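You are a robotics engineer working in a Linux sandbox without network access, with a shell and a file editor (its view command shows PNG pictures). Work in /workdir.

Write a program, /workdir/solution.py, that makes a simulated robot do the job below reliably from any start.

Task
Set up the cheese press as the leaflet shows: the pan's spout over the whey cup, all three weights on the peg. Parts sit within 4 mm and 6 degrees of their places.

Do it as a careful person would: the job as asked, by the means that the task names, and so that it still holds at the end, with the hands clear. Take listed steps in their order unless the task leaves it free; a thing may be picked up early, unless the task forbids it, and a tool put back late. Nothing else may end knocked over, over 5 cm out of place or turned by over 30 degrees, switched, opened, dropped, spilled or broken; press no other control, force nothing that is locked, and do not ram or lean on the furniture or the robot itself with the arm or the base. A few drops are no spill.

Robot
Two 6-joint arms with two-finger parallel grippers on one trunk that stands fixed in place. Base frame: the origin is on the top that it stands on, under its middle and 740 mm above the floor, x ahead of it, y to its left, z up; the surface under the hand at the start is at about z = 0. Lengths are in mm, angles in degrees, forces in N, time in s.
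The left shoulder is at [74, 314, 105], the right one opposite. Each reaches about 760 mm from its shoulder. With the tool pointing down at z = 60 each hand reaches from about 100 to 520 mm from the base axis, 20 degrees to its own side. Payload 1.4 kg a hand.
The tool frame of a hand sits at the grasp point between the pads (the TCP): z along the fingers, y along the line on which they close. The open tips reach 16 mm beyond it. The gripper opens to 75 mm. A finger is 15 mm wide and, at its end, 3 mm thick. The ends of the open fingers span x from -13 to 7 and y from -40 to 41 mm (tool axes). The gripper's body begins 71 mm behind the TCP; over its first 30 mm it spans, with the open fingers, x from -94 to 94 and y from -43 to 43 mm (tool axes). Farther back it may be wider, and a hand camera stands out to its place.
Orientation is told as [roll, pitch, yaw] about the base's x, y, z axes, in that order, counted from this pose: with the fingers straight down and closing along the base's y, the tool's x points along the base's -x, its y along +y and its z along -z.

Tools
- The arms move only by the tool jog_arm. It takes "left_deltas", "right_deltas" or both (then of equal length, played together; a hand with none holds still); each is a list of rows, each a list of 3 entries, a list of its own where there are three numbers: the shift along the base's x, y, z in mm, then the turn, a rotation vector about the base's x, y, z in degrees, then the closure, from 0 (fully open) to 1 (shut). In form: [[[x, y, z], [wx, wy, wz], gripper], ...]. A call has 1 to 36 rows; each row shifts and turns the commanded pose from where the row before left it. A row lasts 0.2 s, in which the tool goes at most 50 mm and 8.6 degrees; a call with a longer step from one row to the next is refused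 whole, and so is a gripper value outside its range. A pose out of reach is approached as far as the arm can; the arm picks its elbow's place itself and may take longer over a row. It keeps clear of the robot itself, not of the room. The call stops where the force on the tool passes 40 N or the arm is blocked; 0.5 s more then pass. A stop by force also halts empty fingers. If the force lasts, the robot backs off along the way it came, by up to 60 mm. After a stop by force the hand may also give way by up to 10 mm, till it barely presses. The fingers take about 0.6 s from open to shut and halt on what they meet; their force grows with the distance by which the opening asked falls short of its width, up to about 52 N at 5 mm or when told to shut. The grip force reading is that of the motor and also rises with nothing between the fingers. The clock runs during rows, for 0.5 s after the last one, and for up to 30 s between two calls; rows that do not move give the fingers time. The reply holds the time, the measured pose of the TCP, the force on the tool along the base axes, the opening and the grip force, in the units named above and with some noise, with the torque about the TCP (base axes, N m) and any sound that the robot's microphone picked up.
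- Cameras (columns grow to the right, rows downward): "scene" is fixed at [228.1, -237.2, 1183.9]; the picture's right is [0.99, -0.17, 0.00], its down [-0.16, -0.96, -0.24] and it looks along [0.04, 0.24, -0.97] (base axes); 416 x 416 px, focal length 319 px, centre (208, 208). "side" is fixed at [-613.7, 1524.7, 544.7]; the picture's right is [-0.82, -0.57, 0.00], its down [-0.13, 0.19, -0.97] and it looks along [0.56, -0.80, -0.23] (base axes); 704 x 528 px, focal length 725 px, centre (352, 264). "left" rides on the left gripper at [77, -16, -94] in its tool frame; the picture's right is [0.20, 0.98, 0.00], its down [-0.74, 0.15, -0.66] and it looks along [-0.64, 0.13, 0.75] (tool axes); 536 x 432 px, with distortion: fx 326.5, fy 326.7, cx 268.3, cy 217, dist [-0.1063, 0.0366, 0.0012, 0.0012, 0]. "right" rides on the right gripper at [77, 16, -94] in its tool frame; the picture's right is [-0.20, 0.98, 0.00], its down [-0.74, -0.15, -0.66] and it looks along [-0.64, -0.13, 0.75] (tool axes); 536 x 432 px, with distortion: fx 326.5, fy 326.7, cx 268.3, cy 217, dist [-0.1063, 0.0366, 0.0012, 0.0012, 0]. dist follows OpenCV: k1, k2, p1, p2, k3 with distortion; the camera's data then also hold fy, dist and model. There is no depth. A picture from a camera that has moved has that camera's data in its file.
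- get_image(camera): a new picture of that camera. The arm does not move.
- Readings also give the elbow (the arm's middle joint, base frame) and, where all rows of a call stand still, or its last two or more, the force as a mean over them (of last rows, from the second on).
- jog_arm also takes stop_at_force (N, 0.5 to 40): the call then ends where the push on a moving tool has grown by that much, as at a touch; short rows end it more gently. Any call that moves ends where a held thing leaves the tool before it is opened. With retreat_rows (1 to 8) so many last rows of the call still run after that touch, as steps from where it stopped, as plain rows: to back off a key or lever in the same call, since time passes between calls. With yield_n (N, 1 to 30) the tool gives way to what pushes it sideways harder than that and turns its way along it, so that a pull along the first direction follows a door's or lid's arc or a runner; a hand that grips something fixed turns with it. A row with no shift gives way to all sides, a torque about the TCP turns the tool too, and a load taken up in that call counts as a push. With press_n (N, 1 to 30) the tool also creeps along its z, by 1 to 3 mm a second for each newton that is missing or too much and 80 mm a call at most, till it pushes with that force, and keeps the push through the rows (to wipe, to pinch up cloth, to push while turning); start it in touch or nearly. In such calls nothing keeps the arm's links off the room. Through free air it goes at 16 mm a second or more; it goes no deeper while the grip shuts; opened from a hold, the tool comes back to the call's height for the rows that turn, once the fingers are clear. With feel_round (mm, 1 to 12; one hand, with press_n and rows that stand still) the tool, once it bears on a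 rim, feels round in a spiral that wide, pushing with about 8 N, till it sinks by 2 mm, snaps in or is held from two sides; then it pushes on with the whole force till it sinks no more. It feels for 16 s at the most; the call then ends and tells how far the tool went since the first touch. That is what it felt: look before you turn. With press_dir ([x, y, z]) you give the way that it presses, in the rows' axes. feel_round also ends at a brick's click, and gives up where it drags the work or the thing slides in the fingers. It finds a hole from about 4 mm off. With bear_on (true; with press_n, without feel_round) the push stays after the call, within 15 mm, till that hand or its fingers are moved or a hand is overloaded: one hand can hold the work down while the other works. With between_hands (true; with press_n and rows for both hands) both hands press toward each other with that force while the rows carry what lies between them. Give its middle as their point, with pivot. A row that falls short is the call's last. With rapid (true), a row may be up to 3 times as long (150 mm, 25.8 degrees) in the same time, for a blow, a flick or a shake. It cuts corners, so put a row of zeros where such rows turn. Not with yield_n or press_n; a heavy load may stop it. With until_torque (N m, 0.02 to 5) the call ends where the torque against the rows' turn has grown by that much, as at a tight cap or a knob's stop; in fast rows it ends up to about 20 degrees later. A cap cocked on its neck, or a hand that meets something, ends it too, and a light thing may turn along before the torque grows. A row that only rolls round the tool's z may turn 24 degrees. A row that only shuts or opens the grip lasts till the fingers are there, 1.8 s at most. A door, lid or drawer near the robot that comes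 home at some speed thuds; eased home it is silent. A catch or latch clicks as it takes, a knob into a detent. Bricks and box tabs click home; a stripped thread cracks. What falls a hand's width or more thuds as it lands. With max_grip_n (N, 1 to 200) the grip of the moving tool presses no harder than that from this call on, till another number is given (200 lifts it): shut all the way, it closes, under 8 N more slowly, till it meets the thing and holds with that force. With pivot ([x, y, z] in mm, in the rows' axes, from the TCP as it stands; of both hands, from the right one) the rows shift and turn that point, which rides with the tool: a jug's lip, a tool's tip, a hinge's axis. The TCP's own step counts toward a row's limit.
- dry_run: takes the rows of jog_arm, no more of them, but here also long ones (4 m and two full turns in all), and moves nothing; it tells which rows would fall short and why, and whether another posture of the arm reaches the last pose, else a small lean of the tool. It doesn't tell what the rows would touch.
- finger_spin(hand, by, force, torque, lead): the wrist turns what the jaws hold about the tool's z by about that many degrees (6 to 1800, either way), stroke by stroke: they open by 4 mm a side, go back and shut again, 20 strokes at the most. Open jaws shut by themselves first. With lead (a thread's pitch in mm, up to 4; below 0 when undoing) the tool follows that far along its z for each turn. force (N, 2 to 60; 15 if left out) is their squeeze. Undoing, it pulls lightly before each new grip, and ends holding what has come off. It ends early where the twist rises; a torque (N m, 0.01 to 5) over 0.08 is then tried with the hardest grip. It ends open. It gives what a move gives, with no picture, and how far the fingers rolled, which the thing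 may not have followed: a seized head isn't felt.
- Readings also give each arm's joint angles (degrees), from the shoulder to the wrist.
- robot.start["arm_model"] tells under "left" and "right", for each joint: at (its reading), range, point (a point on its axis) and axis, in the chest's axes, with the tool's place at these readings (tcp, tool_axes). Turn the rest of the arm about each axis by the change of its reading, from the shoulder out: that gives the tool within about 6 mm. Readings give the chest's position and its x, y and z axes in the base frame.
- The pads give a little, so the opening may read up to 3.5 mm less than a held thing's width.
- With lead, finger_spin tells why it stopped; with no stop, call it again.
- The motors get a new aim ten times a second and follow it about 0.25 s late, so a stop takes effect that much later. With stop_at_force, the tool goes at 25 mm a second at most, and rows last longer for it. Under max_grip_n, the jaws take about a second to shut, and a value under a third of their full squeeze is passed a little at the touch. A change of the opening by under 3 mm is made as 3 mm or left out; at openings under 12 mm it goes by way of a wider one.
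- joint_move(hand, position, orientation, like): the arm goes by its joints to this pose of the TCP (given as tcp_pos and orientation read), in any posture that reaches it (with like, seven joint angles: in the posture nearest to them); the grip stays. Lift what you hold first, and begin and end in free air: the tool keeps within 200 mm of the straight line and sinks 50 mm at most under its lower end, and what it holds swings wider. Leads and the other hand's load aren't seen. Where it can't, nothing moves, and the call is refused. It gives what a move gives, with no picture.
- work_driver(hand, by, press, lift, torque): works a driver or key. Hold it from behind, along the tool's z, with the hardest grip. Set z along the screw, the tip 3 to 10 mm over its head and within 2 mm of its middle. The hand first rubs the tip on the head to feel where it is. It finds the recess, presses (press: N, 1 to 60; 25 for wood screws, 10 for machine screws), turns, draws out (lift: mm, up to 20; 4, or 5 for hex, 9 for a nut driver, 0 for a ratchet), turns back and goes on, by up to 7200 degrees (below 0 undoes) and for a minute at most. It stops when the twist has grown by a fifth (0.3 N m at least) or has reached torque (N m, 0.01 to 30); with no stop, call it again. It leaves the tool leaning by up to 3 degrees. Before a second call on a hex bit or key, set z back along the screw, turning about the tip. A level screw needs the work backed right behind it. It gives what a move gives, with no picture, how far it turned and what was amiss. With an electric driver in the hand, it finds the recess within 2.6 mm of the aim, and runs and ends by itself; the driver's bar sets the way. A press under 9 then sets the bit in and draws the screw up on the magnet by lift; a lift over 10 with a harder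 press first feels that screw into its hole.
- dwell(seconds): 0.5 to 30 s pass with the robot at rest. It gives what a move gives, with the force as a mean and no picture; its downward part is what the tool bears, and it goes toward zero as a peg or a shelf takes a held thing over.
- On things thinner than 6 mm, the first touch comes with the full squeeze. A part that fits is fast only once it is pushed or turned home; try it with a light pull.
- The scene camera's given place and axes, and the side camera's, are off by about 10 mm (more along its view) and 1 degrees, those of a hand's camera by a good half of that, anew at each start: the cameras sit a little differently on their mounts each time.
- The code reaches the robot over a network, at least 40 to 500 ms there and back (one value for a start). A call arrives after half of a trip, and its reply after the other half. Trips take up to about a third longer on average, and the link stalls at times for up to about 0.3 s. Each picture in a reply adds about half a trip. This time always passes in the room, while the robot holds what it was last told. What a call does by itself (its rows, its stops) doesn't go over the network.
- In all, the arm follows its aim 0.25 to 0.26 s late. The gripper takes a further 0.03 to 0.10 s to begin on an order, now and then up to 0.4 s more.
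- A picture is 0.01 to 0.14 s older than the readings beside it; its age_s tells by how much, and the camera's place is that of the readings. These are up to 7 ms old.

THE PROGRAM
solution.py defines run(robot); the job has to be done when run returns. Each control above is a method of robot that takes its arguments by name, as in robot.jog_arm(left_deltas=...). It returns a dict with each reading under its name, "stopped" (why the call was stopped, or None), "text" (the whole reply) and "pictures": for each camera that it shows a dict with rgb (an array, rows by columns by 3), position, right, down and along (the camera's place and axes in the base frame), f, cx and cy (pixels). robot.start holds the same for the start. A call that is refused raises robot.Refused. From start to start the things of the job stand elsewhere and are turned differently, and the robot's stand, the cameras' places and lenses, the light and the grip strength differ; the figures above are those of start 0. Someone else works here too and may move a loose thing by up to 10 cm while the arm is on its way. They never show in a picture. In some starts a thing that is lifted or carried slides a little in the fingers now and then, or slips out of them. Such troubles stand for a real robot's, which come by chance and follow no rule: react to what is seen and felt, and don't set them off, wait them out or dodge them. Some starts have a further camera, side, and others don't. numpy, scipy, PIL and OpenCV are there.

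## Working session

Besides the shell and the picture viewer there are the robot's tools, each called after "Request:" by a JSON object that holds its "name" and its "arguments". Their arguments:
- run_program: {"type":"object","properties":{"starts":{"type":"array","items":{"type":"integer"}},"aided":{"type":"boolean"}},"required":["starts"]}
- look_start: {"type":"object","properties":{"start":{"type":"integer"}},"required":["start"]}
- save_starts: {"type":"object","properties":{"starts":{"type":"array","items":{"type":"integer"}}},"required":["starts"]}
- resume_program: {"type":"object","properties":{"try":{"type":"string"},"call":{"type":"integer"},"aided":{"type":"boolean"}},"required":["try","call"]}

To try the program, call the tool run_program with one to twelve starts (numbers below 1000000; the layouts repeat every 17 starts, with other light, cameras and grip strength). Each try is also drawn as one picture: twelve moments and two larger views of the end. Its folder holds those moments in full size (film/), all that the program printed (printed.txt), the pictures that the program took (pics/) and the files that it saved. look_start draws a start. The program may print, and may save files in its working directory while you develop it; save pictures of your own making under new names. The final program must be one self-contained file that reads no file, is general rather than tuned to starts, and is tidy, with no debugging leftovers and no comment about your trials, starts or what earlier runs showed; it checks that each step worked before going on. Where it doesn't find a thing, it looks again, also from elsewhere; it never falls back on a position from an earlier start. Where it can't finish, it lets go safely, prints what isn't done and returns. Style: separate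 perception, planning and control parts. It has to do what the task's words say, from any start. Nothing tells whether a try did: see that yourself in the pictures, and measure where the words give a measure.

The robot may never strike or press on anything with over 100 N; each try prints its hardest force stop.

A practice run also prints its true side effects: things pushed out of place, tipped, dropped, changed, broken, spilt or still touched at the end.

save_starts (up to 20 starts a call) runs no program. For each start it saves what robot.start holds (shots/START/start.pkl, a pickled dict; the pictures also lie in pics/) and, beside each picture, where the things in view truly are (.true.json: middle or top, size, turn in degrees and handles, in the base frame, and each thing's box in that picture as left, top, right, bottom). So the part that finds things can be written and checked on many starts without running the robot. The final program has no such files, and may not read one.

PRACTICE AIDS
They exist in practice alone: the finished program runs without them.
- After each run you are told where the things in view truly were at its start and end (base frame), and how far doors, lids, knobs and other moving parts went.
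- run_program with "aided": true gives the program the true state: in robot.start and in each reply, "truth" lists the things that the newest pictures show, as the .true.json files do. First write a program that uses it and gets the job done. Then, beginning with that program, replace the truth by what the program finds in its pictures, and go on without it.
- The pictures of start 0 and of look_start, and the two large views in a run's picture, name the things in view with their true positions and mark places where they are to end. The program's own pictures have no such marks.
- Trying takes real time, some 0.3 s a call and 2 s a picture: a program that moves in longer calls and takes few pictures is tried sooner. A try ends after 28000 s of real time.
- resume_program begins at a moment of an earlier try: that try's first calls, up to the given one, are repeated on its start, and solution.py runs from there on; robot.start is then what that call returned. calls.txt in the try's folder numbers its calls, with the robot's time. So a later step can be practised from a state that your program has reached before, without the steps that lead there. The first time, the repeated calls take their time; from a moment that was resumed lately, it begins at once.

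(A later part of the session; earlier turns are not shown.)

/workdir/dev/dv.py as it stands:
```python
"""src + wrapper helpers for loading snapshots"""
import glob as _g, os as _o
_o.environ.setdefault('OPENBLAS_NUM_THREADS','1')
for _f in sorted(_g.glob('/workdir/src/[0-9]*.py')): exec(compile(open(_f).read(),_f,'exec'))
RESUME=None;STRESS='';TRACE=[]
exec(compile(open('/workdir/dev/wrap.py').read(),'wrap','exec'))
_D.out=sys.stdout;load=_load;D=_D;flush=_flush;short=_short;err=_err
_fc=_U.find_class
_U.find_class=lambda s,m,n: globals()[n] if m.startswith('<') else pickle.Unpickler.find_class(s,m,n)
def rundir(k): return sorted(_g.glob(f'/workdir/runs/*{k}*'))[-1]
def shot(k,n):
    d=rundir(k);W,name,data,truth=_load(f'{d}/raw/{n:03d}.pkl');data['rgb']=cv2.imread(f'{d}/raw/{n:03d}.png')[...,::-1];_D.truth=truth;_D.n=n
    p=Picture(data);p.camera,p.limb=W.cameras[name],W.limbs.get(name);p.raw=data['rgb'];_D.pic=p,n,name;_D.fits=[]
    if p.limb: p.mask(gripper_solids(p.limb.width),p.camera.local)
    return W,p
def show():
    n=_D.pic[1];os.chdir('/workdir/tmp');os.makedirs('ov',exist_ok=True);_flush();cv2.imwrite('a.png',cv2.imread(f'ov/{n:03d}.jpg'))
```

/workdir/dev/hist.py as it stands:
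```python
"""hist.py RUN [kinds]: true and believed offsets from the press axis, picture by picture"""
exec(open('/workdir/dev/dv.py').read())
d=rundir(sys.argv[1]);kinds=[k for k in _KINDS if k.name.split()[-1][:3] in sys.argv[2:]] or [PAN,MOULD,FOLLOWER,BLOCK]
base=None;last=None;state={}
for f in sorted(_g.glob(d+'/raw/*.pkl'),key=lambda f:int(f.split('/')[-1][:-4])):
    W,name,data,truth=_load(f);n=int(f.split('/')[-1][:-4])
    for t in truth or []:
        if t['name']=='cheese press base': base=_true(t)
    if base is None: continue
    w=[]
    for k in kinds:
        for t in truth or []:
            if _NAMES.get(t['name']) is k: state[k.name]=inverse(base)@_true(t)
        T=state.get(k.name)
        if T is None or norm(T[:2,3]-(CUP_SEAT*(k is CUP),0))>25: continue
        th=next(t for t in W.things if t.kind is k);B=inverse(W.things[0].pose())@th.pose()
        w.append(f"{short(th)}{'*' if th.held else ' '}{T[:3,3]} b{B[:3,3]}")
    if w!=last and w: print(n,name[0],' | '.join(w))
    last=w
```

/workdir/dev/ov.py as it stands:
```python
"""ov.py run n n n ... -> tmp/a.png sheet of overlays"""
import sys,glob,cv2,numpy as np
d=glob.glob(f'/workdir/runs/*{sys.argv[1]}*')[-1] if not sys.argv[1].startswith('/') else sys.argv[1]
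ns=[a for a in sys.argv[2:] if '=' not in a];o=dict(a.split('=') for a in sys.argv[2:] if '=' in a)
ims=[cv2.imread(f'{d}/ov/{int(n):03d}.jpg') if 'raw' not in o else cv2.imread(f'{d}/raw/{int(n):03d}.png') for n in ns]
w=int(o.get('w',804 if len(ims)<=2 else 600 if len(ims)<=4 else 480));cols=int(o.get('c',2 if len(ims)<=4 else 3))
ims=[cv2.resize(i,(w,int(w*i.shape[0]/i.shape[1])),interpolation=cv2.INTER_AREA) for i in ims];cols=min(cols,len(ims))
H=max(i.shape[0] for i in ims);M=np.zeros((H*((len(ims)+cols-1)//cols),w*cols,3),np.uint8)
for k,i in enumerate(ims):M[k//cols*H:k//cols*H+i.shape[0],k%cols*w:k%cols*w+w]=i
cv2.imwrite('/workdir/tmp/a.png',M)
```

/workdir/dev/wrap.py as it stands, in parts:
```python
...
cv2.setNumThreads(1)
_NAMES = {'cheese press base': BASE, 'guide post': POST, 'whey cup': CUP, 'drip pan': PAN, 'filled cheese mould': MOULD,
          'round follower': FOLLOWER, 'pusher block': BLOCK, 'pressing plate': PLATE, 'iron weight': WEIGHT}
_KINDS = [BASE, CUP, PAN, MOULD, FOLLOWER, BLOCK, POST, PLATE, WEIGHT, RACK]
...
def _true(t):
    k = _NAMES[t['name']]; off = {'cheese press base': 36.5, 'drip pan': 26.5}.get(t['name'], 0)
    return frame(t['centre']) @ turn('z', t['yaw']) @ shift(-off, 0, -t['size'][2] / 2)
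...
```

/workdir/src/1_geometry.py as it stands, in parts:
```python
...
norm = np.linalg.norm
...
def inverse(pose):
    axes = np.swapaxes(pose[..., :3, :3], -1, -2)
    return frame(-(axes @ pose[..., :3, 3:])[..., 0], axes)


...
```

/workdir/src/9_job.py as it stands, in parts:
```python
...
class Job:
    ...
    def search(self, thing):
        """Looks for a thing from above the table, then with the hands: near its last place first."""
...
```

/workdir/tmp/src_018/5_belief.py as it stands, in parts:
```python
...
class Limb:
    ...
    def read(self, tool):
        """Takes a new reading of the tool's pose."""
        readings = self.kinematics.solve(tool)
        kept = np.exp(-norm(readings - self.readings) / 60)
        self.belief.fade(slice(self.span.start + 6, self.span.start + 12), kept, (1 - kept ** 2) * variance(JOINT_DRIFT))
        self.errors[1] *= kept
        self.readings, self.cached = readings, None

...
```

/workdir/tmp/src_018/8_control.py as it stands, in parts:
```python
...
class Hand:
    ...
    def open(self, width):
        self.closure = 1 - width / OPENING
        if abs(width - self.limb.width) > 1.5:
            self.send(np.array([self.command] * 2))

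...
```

```bash
cd /workdir && awk '/^fit wei #8[0-9][0-9]/{p=1} p' runs/019_start204/out.txt | grep -n '' | sed -n '1,200p' | grep -vE 'stops so far' | awk '/fit wei/{c++} {print}' | tail -90 | cut -c1-170; ls runs/019_start204/snap
```

```text
25:TROUBLE in place: OutOfReach('no route') @['place', 'travel', 'route', 'plan_route']
26:recover  #835 t909
27:set_aside wei #836 t915
28:place wei #836 t915
29:  #838 t918 mv l v26 n2 d22 to[240 308  88] off[ 1.3 -1.1  1.4] 0.6deg F[-3  0 -5] 
30:line_up wei #838 t918
31:  doubt 2.08 z1.69
32:watch right #838 t918
33:  #840 t922 mv r v40 n1 d390 to[111 -11 213] off[-0.4 -2.6 -4.4] 0.6deg F[ 0 -1  0] 
34:  #840 open r (75,) -> w74.5 f0.0
35:  #841 see l: bas65/116d4[8,-2,0|0/0] wei67/187d0[12,-4,2|1/1]
36:  #842 see r: bas46/196d1[8,-2,0|0/0] pla77/55d2[9,-5,0|0/0] pan67/110d0[7,-3,1|0/0] pos65/66d0[7,-1,0|0/0]
37:  #844 t926 mv l v12 n5 d44 to[240 308  46] off[-1.4  1.4  1.3] 0.4deg F[-1 -1 -3] 
38:  #846 t927 mv l v12 n1 d2 to[240 308  46] off[-0.6  0.7  0.6] 0.1deg F[-1  2 -2] 
39:  #847 see l: bas65/58d1[8,-3,0|0/0] wei65/188d0[11,-3,2|0/0]
40:  #848 see r: bas47/197d0[8,-3,-0|0/0] pla76/56d1[9,-5,0|0/0] pan66/110d0[7,-3,1|0/0] wei50/59d1[11,-3,2|0/0] pos66/66d0[7,-1,0|0/0]
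41:  #850 t930 mv l v12 n1 d8 to[240 308  39] off[ 0.5 -0.9 -0.1] 0.3deg F[ 0  0 -3] 
42:lower wei #850 t930
43:  #852 t932 mv l v4 n2 d6 to[240 308  32] off[ 0.5 -0.8 -0.5] 0.2deg F[ 0  0 -2] 
44:  #854 t933 mv l v4 n2 d5 to[240 308  27] off[ 0.6 -0.3  2.5] 0.3deg F[ 0 -2  2] 
45:  #856 t935 mv l v4 n2 d3 to[240 308  27] off[ 0.6 -0.7  2.5] 0.2deg F[-1  0  1] 
46:  #858 t936 mv l v4 n2 d3 to[240 308  27] off[ 0.6 -0.2  2.2] 0.4deg F[ 1 -2  6] 
47:  #860 t938 mv l v4 n8 d2 to[240 308  27] off[ 0.6 -0.1  2.2] 0.4deg F[1 0 6] 
48:  #862 t940 mv l v4 n8 d2 to[240 308  27] off[ 0.5 -0.4  2. ] 0.5deg F[1 0 9] 
49:  #864 t941 mv l v4 n2 d0 to[241 308  29] off[-0.  -0.3  0.5] 0.1deg F[-2 -1 -5] 
50:  #865 see l: bas69/51d1[8,-3,0|0/0] wei65/188d0[10,-3,2|1/2]
51:  #866 see r: bas41/198d0[8,-3,-0|0/0] pla81/55d1[9,-5,1|0/0] pan66/109d0[7,-3,1|0/0] wei41/50d0[10,-3,2|1/2] pos68/66d0[7,-2,0|0/0]
52:  lower misfit [1.3 2.5 1.1]
53:release wei #866 t941
54:  #868 t944 mv l v12 n1 d0 to[240 307  29] off[ 0.1  0.1 -0. ] 0.1deg F[-1  0 -1] 
55:  #869 open l (70,) -> w70.0 f0.1
56:  #871 t947 mv l v12 n5 d45 to[233 304  74] off[0.7 1.4 2.2] 0.3deg F[ 0  1 -2] 
57:  #872 see l: bas59/123d1[8,-3,-0|0/0] weiW29>50/153d3[9,-5,6|16/13]
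58:  #873 see r: bas47/198d0[8,-3,-0|0/0] pla80/55d0[9,-5,1|0/0] pan65/111d0[7,-3,1|0/0] wei57/65d2[9,-5,5|16/13] pos69/66d0[7,-2,0|0/0]
59:pick wei #873 t947
60:  #874 open l (75,) -> w75.1 f0.1
61:  #876 t953 mv l v40 n3 d25 to[217 304  93] off[2.5 1.  0.8] 0.6deg F[2 1 2] 
62:  #877 see l: bas76/65d1[8,-3,-0|0/0] wei53/139d1[9,-4,5|16/13]
63:  #879 t958 mv l v12 n4 d33 to[225 305  61] off[ 0.5 -1.4  0.2] 0.2deg F[0 1 1] 
64:  #880 see l: ~bas75/46d1[8,-3,-0|0/0] weiW47>59/164d1[10,-4,3|13/13]
65:  #882 t960 mv l v12 n4 d34 to[236 306  29] off[-1.2 -0.2 -0.6] 0.3deg F[ 1 -1  2] 
66:  #883 shut l (60,) -> w55.6 f51.9
67:  #885 t964 mv l v12 n4 d38 to[234 305  67] off[-1.6 -1.8 -0.4] 0.2deg F[-1  0 -6] 
68:  #886 see l: bas65/120d1[8,-3,-0|0/0] wei55/187d2[11,-4,3|12/13]
69:  move left goal [ 205. -110.    0.] value -0.22 lean 0 grasp [ 0.  0. 21.] held [-1.5 -1.5 21.4]
70:place wei #886 t964
71:rest right #886 t964
72:  #888 t968 mv r v40 n1 d388 to[ 257 -372  215] off[0.6 1.6 0.9] 0.2deg F[ 2 -1 -1] 
73:rest right #888 t968
74:TROUBLE in place: OutOfReach('no route') @['place', 'travel', 'route', 'plan_route']
75:recover  #888 t968
76:place wei #889 t973
77:TROUBLE in place: Trouble('the weight lies badly in the hand') @['place', 'plan_placing']
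78:recover  #889 t973
79:set_aside wei #890 t974
80:place wei #890 t974
81:rest right #890 t974
82:TROUBLE in place: OutOfReach('no route') @['place', 'travel', 'route', 'plan_route']
83:recover  #890 t974
84:set_aside wei #891 t978
85:place wei #891 t978
86:rest right #891 t978
87:TROUBLE in place: OutOfReach('no route') @['place', 'travel', 'route', 'plan_route']
88:recover  #891 t978
89:set_aside wei #892 t982
90:place wei #892 t982
91:rest right #892 t982
92:TROUBLE in place: OutOfReach('no route') @['place', 'travel', 'route', 'plan_route']
93:TROUBLE in fit: Trouble('the weight is not in its place: no route') @['fit']
94:withdraw  #892 t982
95:set_aside wei #892 t982
96:place wei #892 t982
97:rest right #892 t982
98:TROUBLE in place: OutOfReach('no route') @['place', 'travel', 'route', 'plan_route']
99:  #894 t988 mv l v4 n3 d10 to[234 305  58] off[ 0.8 -0.1 -0.4] 0.1deg F[ 0  1 -2] 
100:  #896 t990 mv l v4 n2 d10 to[235 305  47] off[ 0.   0.1 -0.8] 0.1deg F[ 0  0 -2] 
101:  #898 t992 mv l v4 n2 d10 to[235 305  36] off[-0.5 -0.9 -0.2] 0.3deg F[-2  1 -2] 
102:  #900 t994 mv l v4 n2 d10 to[234 304  26] off[ 0.2 -0.2  2.3] 0.1deg F[0 1 4] 
103:  #902 t996 mv l v4 n3 d10 to[234 304  19] off[ 0.2 -0.   9.9] 0.0deg F[-3  0 11] 
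104:release wei #902 t996
105:  #904 t997 mv l v12 n1 d0 to[234 304  28] off[-0.1  0.1  0.5] 0.1deg F[0 0 0] 
106:  #905 open l (70,) -> w69.7 f0.1
107:  #907 t1000 mv l v12 n5 d45 to[225 305  73] off[ 2.9 -1.   1.3] 0.4deg F[ 1  0 -2] 
108:  #908 see l: bas68/126d0[8,-3,-0|0/0] wei54/154d2[11,-4,4|13/13]
109:  #909 see r: 
110:rest left #909 t1000
111:  #911 t1004 mv l v40 n1 d159 to[257 372 215] off[ 0.5 -1.2 -1.7] 0.3deg F[-1 -2 -3] 
112:rest right #911 t1004
113:final pos0.5z20 pos0.3z20 pos1.0z20 pos1.5z20 cup1.6z6 pan1.0z50y-1 mou1.9z56 fol4.1z110 blo3.9z122 pla1.3z168y0 wei168.6z5t13 wei2.1z208 wei0.2z182
114:end #911 t1004 real2068 cpu216
111.pkl
156.pkl
217.pkl
295.pkl
30.pkl
407.pkl
470.pkl
538.pkl
588.pkl
646.pkl
702.pkl
758.pkl
818.pkl
```

```bash
cd /workdir && awk '/^fit wei #818/{p=1} p' runs/019_start204/out.txt | head -26 | cut -c1-170; python3 dev/ov.py 019_start204 886 873 c=2 w=640
```

```text
fit wei #818 t875
pick wei #818 t875
  #819 open l (75,) -> w74.5 f0.1
  #821 t886 mv l v40 n4 d222 to[215 301  88] off[3.1 2.7 1. ] 0.8deg F[-1  2  2] 
  #822 see l: wei59/147d1[12,-4,2|12/12]
  #824 t891 mv l v12 n4 d33 to[226 305  58] off[1.3 0.7 0.2] 0.4deg F[ 0 -1  2] 
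  #825 see l: wei57/173d1[11,-4,2|12/12]
  #827 t894 mv l v12 n4 d31 to[236 308  28] off[ 1.4 -0.5 -0.6] 0.2deg F[ 0 -2  2] 
  #828 shut l (60,) -> w54.2 f52.0
  #830 t897 mv l v12 n4 d38 to[237 308  65] off[-2.9 -0.7  0.2] 0.8deg F[ 0  0 -6] 
  #831 see l: wei60/188d1[12,-5,2|11/12]
  move left goal [ 205. -110.    0.] value -0.20 lean 10 grasp [ 0.  0. 21.] held [-0.   0.1 19.8]
place wei #831 t897
rest right #831 t897
  #833 t902 mv r v40 n1 d409 to[ 257 -372  215] off[-0.2 -0.6  2.3] 0.7deg F[2 1 1] 
rest right #833 t902
TROUBLE in place: OutOfReach('no route') @['place', 'travel', 'route', 'plan_route']
recover  #833 t902
place wei #834 t907
TROUBLE in place: Trouble('the weight lies badly in the hand') @['place', 'plan_placing']
recover  #834 t907
set_aside wei #835 t909
place wei #835 t909
rest right #835 t909
TROUBLE in place: OutOfReach('no route') @['place', 'travel', 'route', 'plan_route']
recover  #835 t909
```

View /workdir/tmp/a.png

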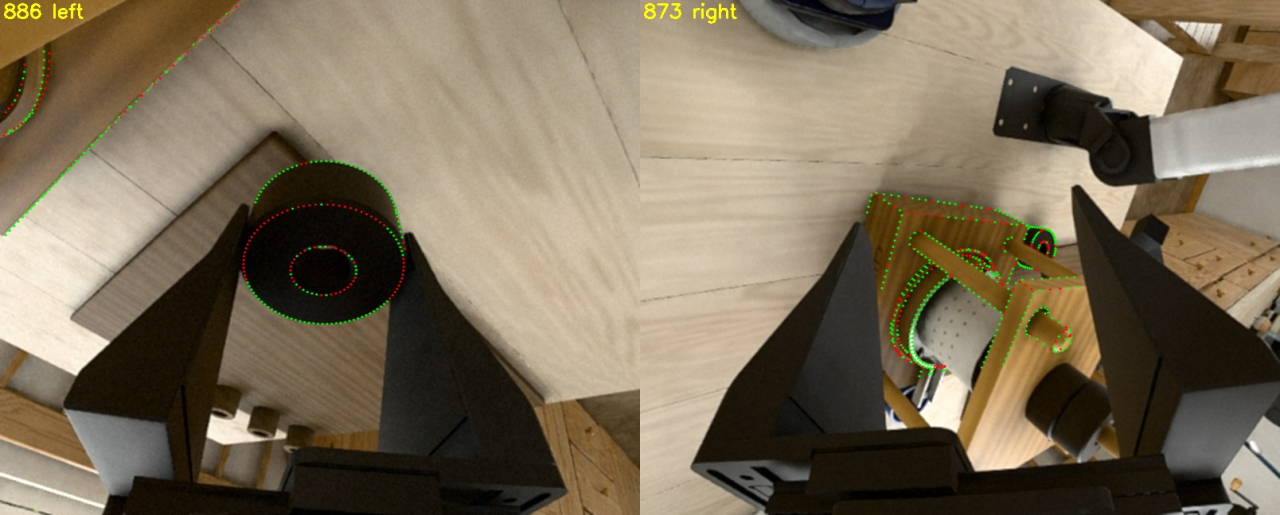

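```bash
cd /workdir && awk '/^inspect/{p=1} p' runs/019_start210/out.txt | grep see | cut -c1-520; python3 - <<'E'
import glob,re,numpy as np
a=[]
for f in glob.glob('/workdir/runs/01[89]_start*/out.txt'):
    for l in open(f):
        m=re.search(r'#(\d+) t\d+ mv (\w) v12 n\d+ d(\d+) to\[.*?\] off\[(.*?)\]',l)
        if m:
            o=np.linalg.norm(np.array(m[4].split(),float)); a.append((o,int(m[3]),f[14:27],m[1]))
a.sort(reverse=True);print(len(a),[ (round(x[0]),x[1],x[2][4:],x[3]) for x in a[:40]]);print(np.percentile([x[0] for x in a],[50,90,99,99.5]))
E
```

```text
  #742 see l: bas55/252d3[1,2,-0|0/0] pla69/157d1[1,3,0|0/0] pan73/197d1[1,2,0|1/0] mou59/97d0[1,3,-0|0/0] weiW53>68/61d3[2,7,-1|2/0] wei57/46d0[1,4,0|1/0] weiW54>68/75d4[1,7,1|1/0] cup67/28d0[0,1,1|0/0] pos71/91d0[1,3,-0|0/0] pos83/44d1[0,3,1|0/0] pos56/54d0[2,2,-0|0/0] pos47/28d0[2,2,0|0/0]
  #747 see r: bas48/198d2[0,2,-0|0/0] pla63/196d1[1,4,0|0/0] pan61/160d0[1,2,0|1/0] mou63/34d0[1,3,-0|0/0] wei44/109d1[2,6,-1|2/0] wei47/69d1[1,4,0|1/0] wei76/68d4[1,4,-0|1/0] cup49/42d0[0,1,1|0/0] pos66/57d0[2,2,0|0/0] pos56/53d1[1,3,-0|0/0] pos48/39d1[0,2,0|0/0]
3138 [(35, 32, 'start209/', '503'), (34, 35, 'start209/', '505'), (33, 27, 'start212/', '87'), (32, 35, 'start209/', '509'), (31, 32, 'start209/', '511'), (30, 32, 'start212/', '81'), (27, 30, 'start212/', '83'), (27, 27, 'start212/', '85'), (27, 25, 'start208/', '464'), (26, 27, 'start208/', '466'), (23, 22, 'start208/', '472'), (22, 24, 'start208/', '470'), (22, 25, 'start209/', '515'), (21, 22, 'start209/', '517'), (19, 38, 'start123/', '672'), (19, 22, 'start208/', '476'), (14, 28, 'start212/', '542'), (14, 45, 'start209/', '604'), (13, 38, 'start212/', '217'), (13, 11, 'start122/', '688'), (13, 9, 'start123/', '864'), (13, 38, 'start210/', '95'),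 (12, 25, 'start212/', '537'), (12, 17, 'start209/', '521'), (12, 38, 'start215/', '90'), (11, 6, 'start213/', '155'), (11, 38, 'start122/', '1002'), (10, 29, 'start122/', '861'), (10, 29, 'start122/', '990'), (10, 12, 'start209/', '523'), (10, 9, 'start123/', '708'), (10, 17, 'start123/', '792'), (10, 38, 'start125/', '97'), (10, 7, 'start129/', '764'), (9, 38, 'start123/', '695'), (9, 34, 'start122/', '556'), (9, 38, 'start119/', '125'), (9, 9, 'start123/', '843'), (9, 3, 'start124/', '700'), (9, 10, 'start123/', '712')]
[ 1.72336879  4.1070574   9.7945125  15.66085783]
```

```bash
cd /workdir && grep -H -E '^search' runs/01[789]_start*/out.txt | sed 's/runs.//;s/.out.txt//' | awk '{k=$1" "$2; if(!(k in s)){s[k]=1; print}}' | head -40; sed -n '/^fit cup/,/#8[0-9] /p' runs/019_start212/out.txt | cut -c1-200 | head -24
```

```text
017_start103:search fol #184 t257
017_start105:search pan #31 t74
017_start108:search fol #239 t364
017_start109:search pla #30 t68
017_start109:search pan #50 t109
017_start111:search pan #29 t64
017_start112:search pan #29 t64
018_start122:search cup #42 t85
018_start122:search mou #261 t328
018_start122:search pla #750 t835
018_start122:search wei #1004 t1075
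018_start123:search fol #190 t249
018_start123:search wei #674 t754
019_start206:search cup #32 t75
019_start208:search pos #478 t585
019_start209:search cup #34 t79
019_start209:search bas #538 t774
019_start211:search pos #351 t530
019_start212:search bas #119 t223
019_start212:search mou #219 t401
019_start213:search pos #339 t406
019_start215:search pos #338 t401
fit cup #29 t76
pick cup #29 t76
  #29 open r (75,) -> w75.0 f0.1
  #31 t80 mv r v40 n1 d120 to[ 291 -361  102] off[-0.4  0.4  0.6] 0.2deg F[ 0 -1  1] 
  #32 see r: pan91/96d5[-1,-6,-0|2/0] cup90/175d6[-2,-8,-0|1/0] fol86/73d1[-3,-9,-2|2/0]
  #32 open r (75,) -> w75.0 f0.0
  #34 t85 mv r v40 n1 d14 to[ 279 -354  104] off[-0.1  0.1 -0.1] 0.3deg F[ 1 -1  1] 
  #35 see r: pan92/87d1[-1,-5,-1|2/0] cup90/187d1[-3,-8,-0|1/0] fol87/79d1[-3,-10,-2|2/0]
  #37 t89 mv r v12 n4 d32 to[ 284 -357   71] off[-0.7 -1.6  0.1] 0.6deg F[0 0 2] 
  #38 see r: pan90/85d0[-1,-6,-1|2/0] cup82/221d1[-3,-8,-0|1/0] fol80/71d1[-3,-10,-3|2/0]
  #40 t93 mv r v12 n4 d32 to[ 289 -360   40] off[ 0.3  0.5 -0.6] 0.3deg F[0 0 2] 
  #41 shut r (14,) -> w55.2 f14.7
  #43 t99 mv r v12 n4 d38 to[ 289 -359   75] off[-1.6  0.4 -2.5] 0.5deg F[ 0  0 -3] 
  #44 see r: pan91/82d1[-2,-6,-0|2/0] cup77/239d2[-2,-8,-0|1/1] fol86/68d0[-3,-10,-3|2/0]
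  move right goal [205. 115.   0.] value -0.12 lean 10 grasp [ 0.  0. 32.] held [-0.2  0.1 30.1]
place cup #44 t99
  #46 t107 mv r v26 n2 d482 to[205 115  98] off[-0.7  2.6  2.7] 0.6deg F[-1 -5 -3] 
line_up cup #46 t107
  doubt 2.66 z2.21
watch left #46 t107
  #48 t113 mv l v40 n2 d238 to[378 192 114] off[-3.   0.6 -2.1] 0.9deg F[-2 -1 -1] 
  #48 open l (75,) -> w75.0 f0.1
  #49 see r: bas62/261d3[4,-4,-0|0/0] cup74/242d1[2,-2,1|3/2]
  #50 see l: bas69/466d5[5,-3,-0|0/0] ~blo17/51d3[-16,672,1|1/16] cup78/61d1[2,-1,0|2/2]
```

```bash
cd /workdir && cat > dev/jumps.py <<'E'
"""jumps.py NNN.. : true jumps of things between pictures (someone moved them)"""
exec(open('/workdir/dev/dv.py').read())
import re
for k in sys.argv[1:]:
  for d in sorted(_g.glob(f'/workdir/runs/{k}_start*')):
    last={};log=open(d+'/out.txt').read()
    fits=[(int(n),w) for w,n in re.findall(r'^fit (\w+) #(\d+)',log,re.M)]
    for f in sorted(_g.glob(d+'/raw/*.pkl'),key=lambda f:int(f.split('/')[-1][:-4])):
        n=int(f.split('/')[-1][:-4])
        class U(pickle.Unpickler):
            def persistent_load(s,p): return type('X',(),{'__setstate__':lambda a,b:None}) if p[0]=='class' else None
            def find_class(s,m,nm): return type('X',(),{'__setstate__':lambda a,b:None,'__new__':lambda c,*a:object.__new__(c)}) if m.startswith('<') or m in('solution','__main__') else super().find_class(m,nm)
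        try: tr=U(open(f,'rb')).load()[3]
        except Exception as e: print(e);break
        for t in tr or []:
            nm=t['name']
            if nm in('guide post','iron weight'): continue
            c=np.array(t['centre'])
            cur=[w for m,w in fits if m<=n][-1:] 
            if nm in last and norm(c-last[nm][0])>12 and abs(c[2]-last[nm][0][2])<9 and c[2]<60 and not (cur and cur[0] in nm and n-last[nm][1]>6): print(d[-12:],nm,last[nm][1],n,last[nm][0],c,round(t['yaw']-last[nm][2]),'during',cur)
            last[nm]=c,n,t['yaw']
E
python3 dev/jumps.py 017 018 019 2>&1 | cut -c1-170 | head -40
```

```text
X() takes no arguments
X() takes no arguments
X() takes no arguments
X() takes no arguments
X() takes no arguments
Traceback (most recent call last):
  File "/workdir/dev/jumps.py", line 21, in <module>
    last[nm]=c,n,t['yaw']
                 ~^^^^^^^
KeyError: 'yaw'
```

```bash
cd /workdir && python3 - <<'E'
s=open('dev/jumps.py').read()
s=s.replace("if nm in('guide post','iron weight'): continue","if nm in('guide post','iron weight') or nm not in _NAMES: continue")
i=s.index("        class U(");j=s.index("        try:")
s=s[:i]+s[j:]
s=s.replace("last={};log","last={};log").replace("exec(open('/workdir/dev/dv.py').read())","""exec(open('/workdir/dev/dv.py').read())
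class X:
    def __init__(s,*a): pass
    def __new__(c,*a): return object.__new__(c)
    def __setstate__(a,b): pass
class U(pickle.Unpickler):
    def persistent_load(s,p): return X if p[0]=='class' else None
    def find_class(s,m,nm): return X if m.startswith('<') or m in('solution','__main__') else super().find_class(m,nm)""")
open('dev/jumps.py','w').write(s)
E
python3 dev/jumps.py 017 018 019 2>&1 | cut -c1-170 | head -40
```

```text
017_start103 round follower 180 184 [ 430. -395.   27.] [ 416. -335.   27.] -1 during ['fol']
017_start108 round follower 235 239 [ 428. -405.   27.] [ 441. -313.   27.] -6 during ['fol']
018_start123 round follower 186 190 [ 430. -395.   27.] [ 363. -392.   27.] -5 during ['fol']
019_start206 whey cup 27 32 [ 295. -484.   28.] [ 375. -471.   28.] 2 during ['cup']
019_start209 whey cup 29 34 [ 317. -440.   28.] [ 245. -384.   28.] -2 during ['cup']
019_start212 cheese press base 71 76 [374. 163.  27.] [321. 149.  27.] -1 during ['cup']
```

```bash
cd /workdir && awk '/#7[0-9] |#8[0-3] /' runs/019_start212/out.txt | cut -c1-160 | head -14; python3 - <<'E'
import glob,re,collections,numpy as np
q=collections.defaultdict(list)
for f in glob.glob('/workdir/runs/01[89]_start*/out.txt'):
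    for l in open(f):
        if ' see ' in l:
            for m in re.finditer(r'(~?)([a-z]{3})(?:W\d+>)?(\d+)/(\d+)d\d+\[(-?\d+),(-?\d+),(-?\d+)\|',l):
                e=np.linalg.norm([int(m[i]) for i in (5,6,7)])
                if int(m[4])>=80: q[m[2],e>22].append((int(m[3]),int(m[4]),f[23:26],l.split()[0]))
for k in sorted(q):
    v=sorted(q[k]); print(k,len(v), v[:5] if not k[1] else [x[0] for x in v[::max(1,len(v)//12)]])
E
```

```text
  #70 see r: bas68/218d2[5,-3,-0|0/0] cup85/212d0[3,-2,1|0/0]
  #71 see l: bas68/468d0[5,-4,-0|0/0] ~blo30/38d7[-16,672,1|1/16] cup66/96d2[3,-0,-0|0/0]
pick cup #71 t138
  #71 open l (75,) -> w75.0 f0.0
rest right #71 t138
  #73 t146 mv r v40 n2 d505 to[ 257 -372  215] off[-2.   0.6  4.4] 0.9deg F[1 0 2] 
  #75 t153 mv l v40 n1 d188 to[205 114  97] off[-0.  -0.9  0.4] 0.3deg F[ 1 -1  1] 
  #76 see l: ~bas22/348d1[58,10,-0|0/0] cup90/182d4[3,-1,0|0/0]
  #78 t157 mv l v12 n4 d31 to[205 114  64] off[ 0.8 -0.   1. ] 0.3deg F[ 0 -1  4] 
  #79 see l: ~bas18/172d4[58,10,-0|0/0] cup87/220d1[3,-1,0|1/0]
  #81 t161 mv l v12 n4 d32 to[205 114  32] off[-0.6  1.3 29.6] 1.3deg F[-1 -2 26] 
  #83 t163 mv l v12 n3 d30 to[205 114  32] off[-0.9  1.9 27.2] 0.9deg F[-2 -4 31] 
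('bas', np.False_) 2161 [(36, 132, '123', '#790'), (39, 122, '123', '#909'), (39, 177, '129', '#629'), (39, 230, '121', '#582'), (39, 258, '116', '#865')]
('bas', np.True_) 7 [11, 14, 16, 18, 19, 22, 30]
('blo', np.False_) 446 [(29, 80, '207', '#679'), (29, 80, '207', '#681'), (33, 80, '114', '#587'), (38, 87, '124', '#614'), (39, 87, '204', '#560')]
('blo', np.True_) 93 [17, 38, 50, 52, 55, 56, 58, 58, 63, 65, 67, 68, 70, 74]
('cup', np.False_) 763 [(36, 92, '114', '#839'), (43, 85, '114', '#73'), (45, 91, '122', '#66'), (46, 86, '125', '#120'), (46, 114, '206', '#129')]
('cup', np.True_) 31 [2, 4, 5, 6, 6, 6, 7, 7, 7, 7, 7, 8, 8, 15, 85, 90]
('fol', np.False_) 478 [(29, 87, '212', '#407'), (30, 92, '212', '#415'), (30, 96, '212', '#419'), (44, 107, '122', '#330'), (44, 109, '114', '#252')]
('fol', np.True_) 8 [8, 68, 73, 77, 77, 77, 78, 78]
('mou', np.False_) 1647 [(19, 142, '212', '#408'), (21, 146, '212', '#412'), (21, 149, '212', '#402'), (22, 133, '212', '#706'), (22, 142, '212', '#416')]
('mou', np.True_) 2 [11, 13]
('pan', np.False_) 1817 [(15, 118, '212', '#390'), (23, 92, '207', '#832'), (28, 121, '125', '#813'), (29, 89, '207', '#841'), (30, 81, '114', '#836')]
('pan', np.True_) 2 [11, 14]
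('pla', np.False_) 1003 [(46, 152, '210', '#307'), (47, 155, '210', '#303'), (55, 271, '206', '#690'), (57, 139, '205', '#167'), (57, 183, '125', '#859')]
('pos', np.False_) 784 [(44, 85, '114', '#389'), (46, 115, '114', '#555'), (48, 91, '117', '#486'), (48, 109, '207', '#415'), (50, 82, '117', '#387')]
('pos', np.True_) 20 [7, 7, 20, 65, 67, 67, 70, 70, 71, 71, 71, 72, 74, 74, 74, 75, 79, 80, 81, 83]
('wei', np.False_) 2049 [(24, 106, '209', '#593'), (25, 106, '125', '#395'), (27, 104, '209', '#606'), (27, 106, '125', '#385'), (28, 94, '210', '#303')]
```

```bash
cd /workdir && cat > dev/drift.py <<'E'
"""drift.py NNN.. : true offsets of mould / follower / block from the base axis after each step"""
src=open('/workdir/dev/jumps.py').read();exec(src[:src.index('for k in sys.argv')])
for k in sys.argv[1:]:
  for d in sorted(_g.glob(f'/workdir/runs/{k}_start*')):
    log=open(d+'/out.txt').read()
    fits=[(int(n),w) for w,n in re.findall(r'^(?:fit (\w+)|inspect) +#(\d+)',log,re.M)]
    ns=sorted(int(f.split('/')[-1][:-4]) for f in _g.glob(d+'/raw/*.pkl'));cur={};out=[]
    marks={}
    for (n,w),(n2,w2) in zip(fits,fits[1:]):
        if w in('mou','fol','blo') or w2 in('pla','') or w=='pla': marks[max(x for x in ns if x<=n2)]=w
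    for n in ns:
        if not any(0<=m-n<9 for m in marks) and n>40: continue
        for t in U(open(f'{d}/raw/{n:03d}.pkl','rb')).load()[3] or []:
            if t['name'] in _NAMES: cur[t['name']]=t
        if n in marks:
            b=inverse(_true(cur['cheese press base']))
            o=[norm((b@_true(cur[x]))[:2,3]) for x in('filled cheese mould','round follower','pusher block')]
            out.append(marks[n]+':'+'/'.join(f'{x:.1f}' for x in o if x<20))
    print(d[-3:],*out)
E
python3 dev/drift.py 018 019
```

```text
114 mou:1.9 fol:1.9/1.3 blo:1.9/1.3/0.9 pos:1.9/1.3/0.9 pla:1.9/1.3/0.9 wei:1.9/1.3/0.9
115 mou:1.8 fol:1.8/1.0 blo:1.8/1.0/1.2 pos:1.8/1.0/1.2 pla:1.8/1.0/1.2 wei:2.1/1.0/1.2
116 mou:2.7 fol:3.8/4.2 blo:3.8/3.8/2.9 pos:3.8/3.8/2.9 pla:3.8/3.8/2.9 wei:3.8/3.8/2.9
117 mou:1.9 fol:1.9/1.0 blo:1.8/1.5/0.5 pos:1.8/1.5/0.5 pla:1.8/1.5/0.5 wei:1.8/1.6/1.5
118 mou:2.1 fol:2.1/1.7 blo:2.1/4.1/3.1 pos:2.1/4.1/3.1 pla:2.1/4.1/3.1 wei:2.1/3.5/2.6
119 mou:1.1 fol:1.1/1.5 blo:1.1/2.3/2.1 pos:1.1/2.3/2.1 pla:1.1/2.3/2.1
121 mou:2.1 fol:2.1/2.6 blo:2.1/1.6/1.7 pos:2.1/1.6/1.7 pla:2.1/1.6/1.7 wei:2.1/1.7/1.7
122 mou:0.7 fol:0.7/0.3 blo:0.7/1.2/1.0 pos:0.7/1.2/1.0 pla:0.7/1.2/1.0 wei:0.7/2.1/2.0
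123 mou:0.7 fol:0.7/1.0 blo:0.7/2.4/1.0 pos:0.7/2.4/1.0 pla:0.7/2.4/1.0 wei:1.1/1.4/1.2
124 mou:1.3 fol:1.3/1.9 blo:1.3/2.2/2.2 pos:1.3/2.2/2.2 pla:1.3/2.2/2.2
125 mou:0.9 fol:0.9/1.9 blo:0.9/1.9/0.9 pos:0.9/1.9/0.9 pla:0.9/1.9/0.9 wei:0.9/1.9/0.9
129 mou:0.5 fol:0.5/0.6 blo:0.5/0.6/1.9 pos:0.5/0.6/1.9 pla:0.5/1.2/2.2 wei:1.0/1.2/1.2
204 mou:0.9 fol:0.9/1.1 blo:1.9/3.9/3.9 pos:1.9/3.9/3.9 pla:1.9/3.9/3.9
205 mou:0.5 fol:0.5/1.9 blo:0.5/1.9/0.9 pos:0.5/1.9/0.9 pla:0.5/0.9/0.9 wei:0.5/1.9/0.9
206 mou:0.8 fol:0.8/0.7 blo:0.8/0.8/0.6 pos:0.8/0.8/0.6 pla:0.8/0.8/0.6 wei:0.8/0.8/0.6
207 mou:2.2 fol:1.1/1.3 blo:1.1/0.7/1.7 pos:1.1/0.7/1.7 pla:1.1/0.7/1.7 wei:1.1/0.7/1.7
208 mou:2.4 fol:0.4/1.2 blo:0.4/1.6/1.8
209 mou:1.1 fol:1.1/1.5 blo:1.1/0.1/0.9
210 mou:0.9 fol:0.9/1.6 blo:0.9/0.2/1.1 pos:0.9/0.2/1.1 pla:0.9/0.9/1.1 wei:0.2/0.2/1.1
211 mou:1.3 fol:1.3/1.8 blo:1.3/1.8/1.8
212 mou:1.1 fol:1.1/0.7
213 mou:1.8 fol:1.8/0.6 blo:1.8/0.9/1.7
214 mou:1.1 fol:1.1/0.5 blo:1.1/0.5/1.2 pos:1.1/0.5/1.2 pla:1.1/0.5/1.2 wei:1.1/0.6/0.6
215 mou:2.7 fol:2.1/0.9 blo:2.1/1.9/1.3
```

```bash
cd /workdir && sed -n '/^fit pan/,/^fit mou/p' runs/019_start215/out.txt | sed -n '/^line_up/,$p' | cut -c1-150 | grep -vE 'doubt' | tail -32; grep -h 'fit misfit' runs/019_start215/out.txt | head -3; python3 dev/hist.py 019_start215 pan 2>&1 | tail -12 | cut -c1-150
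```

```text
watch right #95 t145
  #97 t151 mv r v40 n1 d242 to[ 355 -151  212] off[ 1.3 -1.1  2.9] 0.5deg F[-2  0 -2] 
  #97 open r (75,) -> w75.0 f0.0
  spout False 163.8>163.8 [158.0]
  #98 see l: bas57/309d4[-6,1,0|0/0] pan54/287d2[-3,3,0|1/2]
  spout False 162.5>162.5 [158.0]
  #99 see r: bas51/291d2[-5,1,0|0/0] pan49/172d4[-5,3,1|1/2] cup52/100d1[-6,1,1|0/0]
  #101 t155 mv l v12 n2 d11 to[390  26  88] off[ 0.5 -1.1 -2.5] 0.3deg F[ 0 -1  0] 
  spout False 164.3>164.3 [160.0]
  #102 see l: bas60/329d1[-5,1,0|0/0] pan60/284d0[-5,3,1|1/2]
  spout True 163.9>163.9 [160.0]
  #103 see r: bas50/290d0[-5,1,0|0/0] pan49/167d1[-5,3,1|1/2] cup54/84d0[-6,2,1|0/0]
  #105 t159 mv l v12 n1 d5 to[392  27  81] off[-1.  -2.4  0.5] 0.5deg F[-3  3 -3] 
  #107 t160 mv l v12 n1 d3 to[392  27  81] off[0.9 0.3 1.1] 0.5deg F[ 1 -2 -1] 
lower pan #107 t160
  #109 t162 mv l v4 n2 d6 to[392  27  75] off[-0.8 -1.6  1.7] 0.1deg F[0 0 1] 
  #111 t163 mv l v4 n2 d4 to[392  27  73] off[0.2 0.5 1.1] 0.1deg F[ 1 -2  1] 
  spout False 164.2>164.2 [160.0]
  #112 see l: bas60/345d0[-5,1,0|0/0] pan54/285d0[-5,4,0|0/1]
  spout True 163.7>163.7 [160.0]
  #113 see r: bas49/290d1[-5,2,0|0/0] pan53/134d1[-5,4,0|1/1] ~cup27/71d0[-5,2,1|0/0]
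  lower misfit [0.4 0.8 0.8]
release pan bas #113 t163
  #115 t166 mv l v12 n1 d0 to[392  28  74] off[-0.6  0.3 -0.5] 0.1deg F[0 0 0] 
  #116 open l (19,) -> w19.1 f0.1
  #118 t170 mv l v12 n5 d45 to[364  19 108] off[ 0.3 -1.5  0.2] 0.3deg F[ 0  3 -3] 
  spout False 162.4>162.4 [160.0]
  #119 see l: bas58/375d3[-5,0,0|0/0] pan61/369d3[-7,0,2|1/0] wei69/105d3[-9,3,1|0/0]
  spout True 162.4>162.4 [160.0]
  #120 see r: bas48/278d1[-5,1,0|0/0] pan51/158d1[-6,1,1|1/0] cup56/70d0[-5,1,1|0/0]
  fit misfit [1.8 1.2 1.8]
fit mou #120 t170
  fit misfit [0.6 0.9 0.3]
  fit misfit [1.8 1.2 1.8]
  fit misfit [2.3 0.2 0.1]
148 l pan [-0.4  2.  50. ] b[-0.4  1.  50.1]
153 r pan [-0.4  2.  50. ] b[-0.2  1.  50.2]
154 l pan [-0.4  2.  50. ] b[-0.4  1.1 50.1]
179 r pan [-0.4  2.  50. ] b[-0.3  1.1 50.1]
180 l pan [-0.4  2.  50. ] b[-0.5  1.1 50. ]
186 r pan [-0.1  1.  50. ] b[-0.3  1.2 50. ]
187 l pan [-0.1  1.  50. ] b[-0.4  1.2 50. ]
191 r pan [-0.1  1.  50. ] b[-0.4  1.3 50. ]
211 r pan [-0.1  1.  50. ] b[-0.4  1.4 49.9]
229 r pan [-0.1  1.  50. ] b[-0.4  1.4 50. ]
230 l pan [-0.1  1.  50. ] b[-0.4  1.3 50. ]
300 l pan [-0.1  1.  50. ] b[-0.4  1.2 50. ]
```

```bash
cd /workdir && python3 dev/ov.py 019_start215 113 119 c=2 w=700; for d in runs/01[89]_start*; do sed -n '/^fit pan/,/^fit mou/p' $d/out.txt | grep spout | tail -3 | awk '{gsub(/[\[\]]/,"");split($3,a,">"); e=a[2]-$4; if(e>180)e-=360; if(e<-180)e+=360; printf "%s%.1f ", substr($2,1,1), e}'; echo -n "| "; done
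```

```text
T-0.2 T-0.2 T0.3 | T1.7 F0.8 T1.0 | T0.1 F0.2 T-0.2 | T0.8 T1.1 T1.3 | T-1.4 T-1.8 T-0.8 | F0.1 T-0.6 T-0.5 | T1.7 T1.8 T2.4 | T0.5 F0.4 T0.4 | T-1.6 F-1.9 T-1.6 | T0.3 T-4.5 T0.0 | F-0.9 T-1.0 T-0.8 | T2.5 T2.1 T2.5 | T-0.6 T0.2 T0.5 | T0.9 T0.5 T0.8 | T1.6 T1.6 T1.8 | T0.5 T1.3 T0.6 | T-1.9 T-2.3 T-2.2 | T-1.0 T-2.9 T-1.0 | F-1.1 F-0.6 T0.0 | T0.0 F0.1 T-0.2 | T-0.8 T-1.5 T-1.0 | F-1.6 T-0.3 F-0.3 | F2.3 T2.3 F2.2 | T3.7 F2.4 T2.4 | 
```

View /workdir/tmp/a.png

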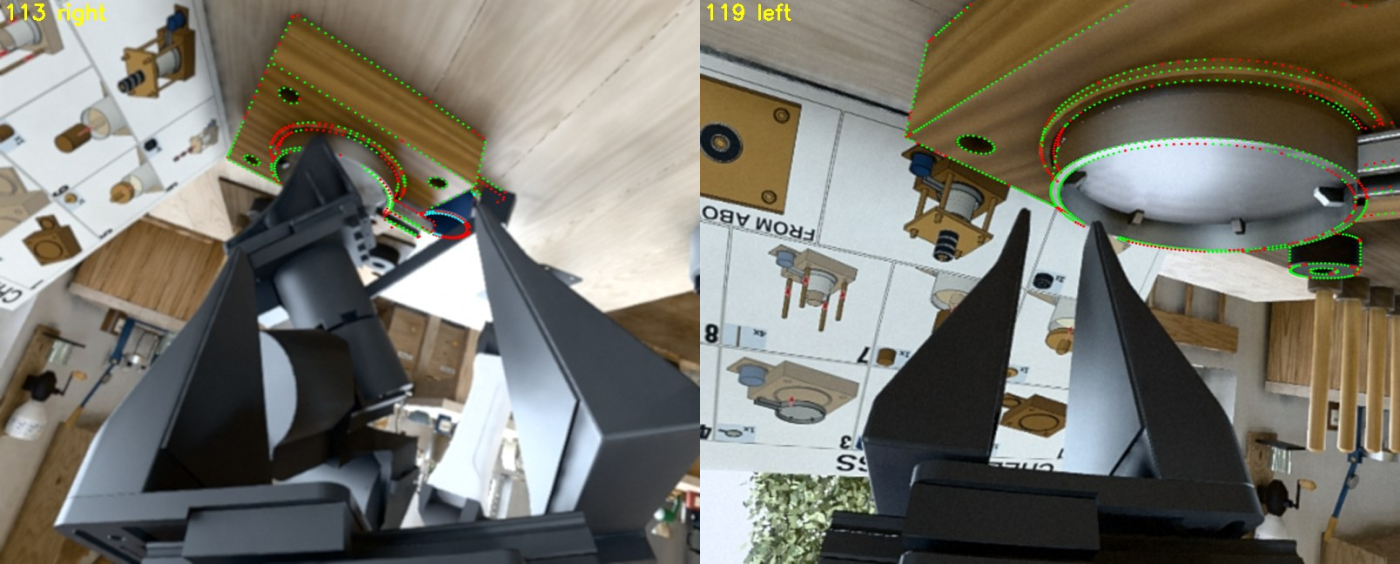

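```bash
cd /workdir && for s in 207 208 209 211 213 215; do echo "== $s"; grep -A9 'STRESS drop pos' runs/019_start$s/out.txt | grep -E 'see' | head -2 | cut -c1-150; grep -B2 'STRESS drop pos' runs/019_start$s/out.txt | head -1 | cut -c1-100; done; grep -h -B1 'move .* lean' runs/019_start2{05,06,10,14}/out.txt | grep -A1 'see.*pos' | grep -oE '(#[0-9]+ see|lean [0-9]+ grasp \[[^]]*\])' | paste - - | grep -E '1[2-5][05]\.\]' | head -20
```

```text
== 207
== 208
  #450 shut l (60,) -> w14.5 f55.9
== 209
  #489 shut l (60,) -> w14.7 f55.1
== 211
  #341 shut l (60,) -> w14.4 f60.3
== 213
  #327 shut l (60,) -> w14.6 f52.2
== 215
  #331 shut l (60,) -> w14.5 f50.7
#348 see	lean 50 grasp [  0.   0. 155.]
#409 see	lean 50 grasp [  0.   0. 155.]
#469 see	lean 30 grasp [  0.   0. 125.]
#523 see	lean 40 grasp [  0.   0. 155.]
#579 see	lean 40 grasp [  0.   0. 125.]
#339 see	lean 40 grasp [  0.   0. 155.]
#394 see	lean 50 grasp [  0.   0. 155.]
#462 see	lean 40 grasp [  0.   0. 155.]
#522 see	lean 40 grasp [  0.   0. 125.]
#328 see	lean 30 grasp [  0.   0. 155.]
#387 see	lean 40 grasp [  0.   0. 155.]
#443 see	lean 40 grasp [  0.   0. 155.]
#495 see	lean 40 grasp [  0.   0. 155.]
#277 see	lean 50 grasp [  0.   0. 155.]
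#336 see	lean 30 grasp [  0.   0. 155.]
#392 see	lean 40 grasp [  0.   0. 155.]
#454 see	lean 40 grasp [  0.   0. 125.]
```

```bash
cd /workdir && for s in 207 208 209 211 213 215; do echo "$s $(awk '/STRESS drop pos/{p=1} p&&/ see /{print $1,$3; exit}' runs/019_start$s/out.txt)"; done; python3 - <<'E'
import cv2,numpy as np,re
L=[('205',348),('205',469),('205',523),('205',579)]
for s in ('207','208','209','211'):
    t=open(f'/workdir/runs/019_start{s}/out.txt').read()
    if 'STRESS drop pos' not in t: continue
    t=t[t.index('STRESS drop pos'):]
    m=re.search(r'#(\d+) see',t); L.append((s,int(m[1])))
ims=[]
for s,n in L:
    im=cv2.imread(f'/workdir/runs/019_start{s}/raw/{n:03d}.png')[:,118:418].copy()
    im=(255*(im/255.)**.7).astype(np.uint8)
    cv2.putText(im,f'{s} {n}',(4,20),0,.6,(0,255,255),2); ims.append(im)
while len(ims)<8: ims.append(ims[-1]*0)
cv2.imwrite('/workdir/tmp/a.png',np.vstack([np.hstack(ims[:4]),np.hstack(ims[4:8])]))
E
```

```text
207 
208 #461 l:
209 #500 l:
211 
213 
215 Traceback (most recent call last):
  File "<stdin>", line 7, in <module>
TypeError: 'NoneType' object is not subscriptable
```

View /workdir/tmp/a.png

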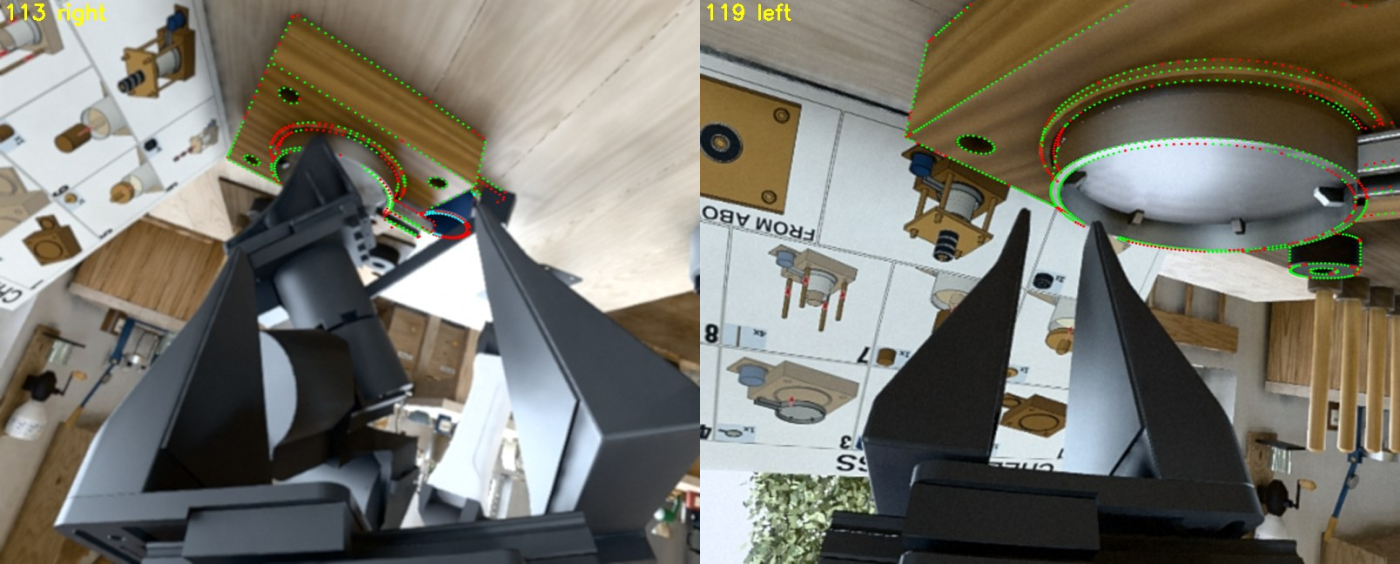

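```bash
cd /workdir && python3 - <<'E'
import cv2,numpy as np,re
L=[('205',348),('205',469),('205',523),('205',579),('208',461),('209',500)]
ims=[]
for s,n in L:
    im=cv2.imread(f'/workdir/runs/019_start{s}/raw/{n:03d}.png')[:,148:388].copy()
    im=(255*(im/255.)**.7).astype(np.uint8)
    cv2.putText(im,f'{s} {n}',(4,20),0,.6,(0,255,255),2); ims.append(im)
cv2.imwrite('/workdir/tmp/a.png',np.hstack(ims))
E
```

```text
(no output)
```

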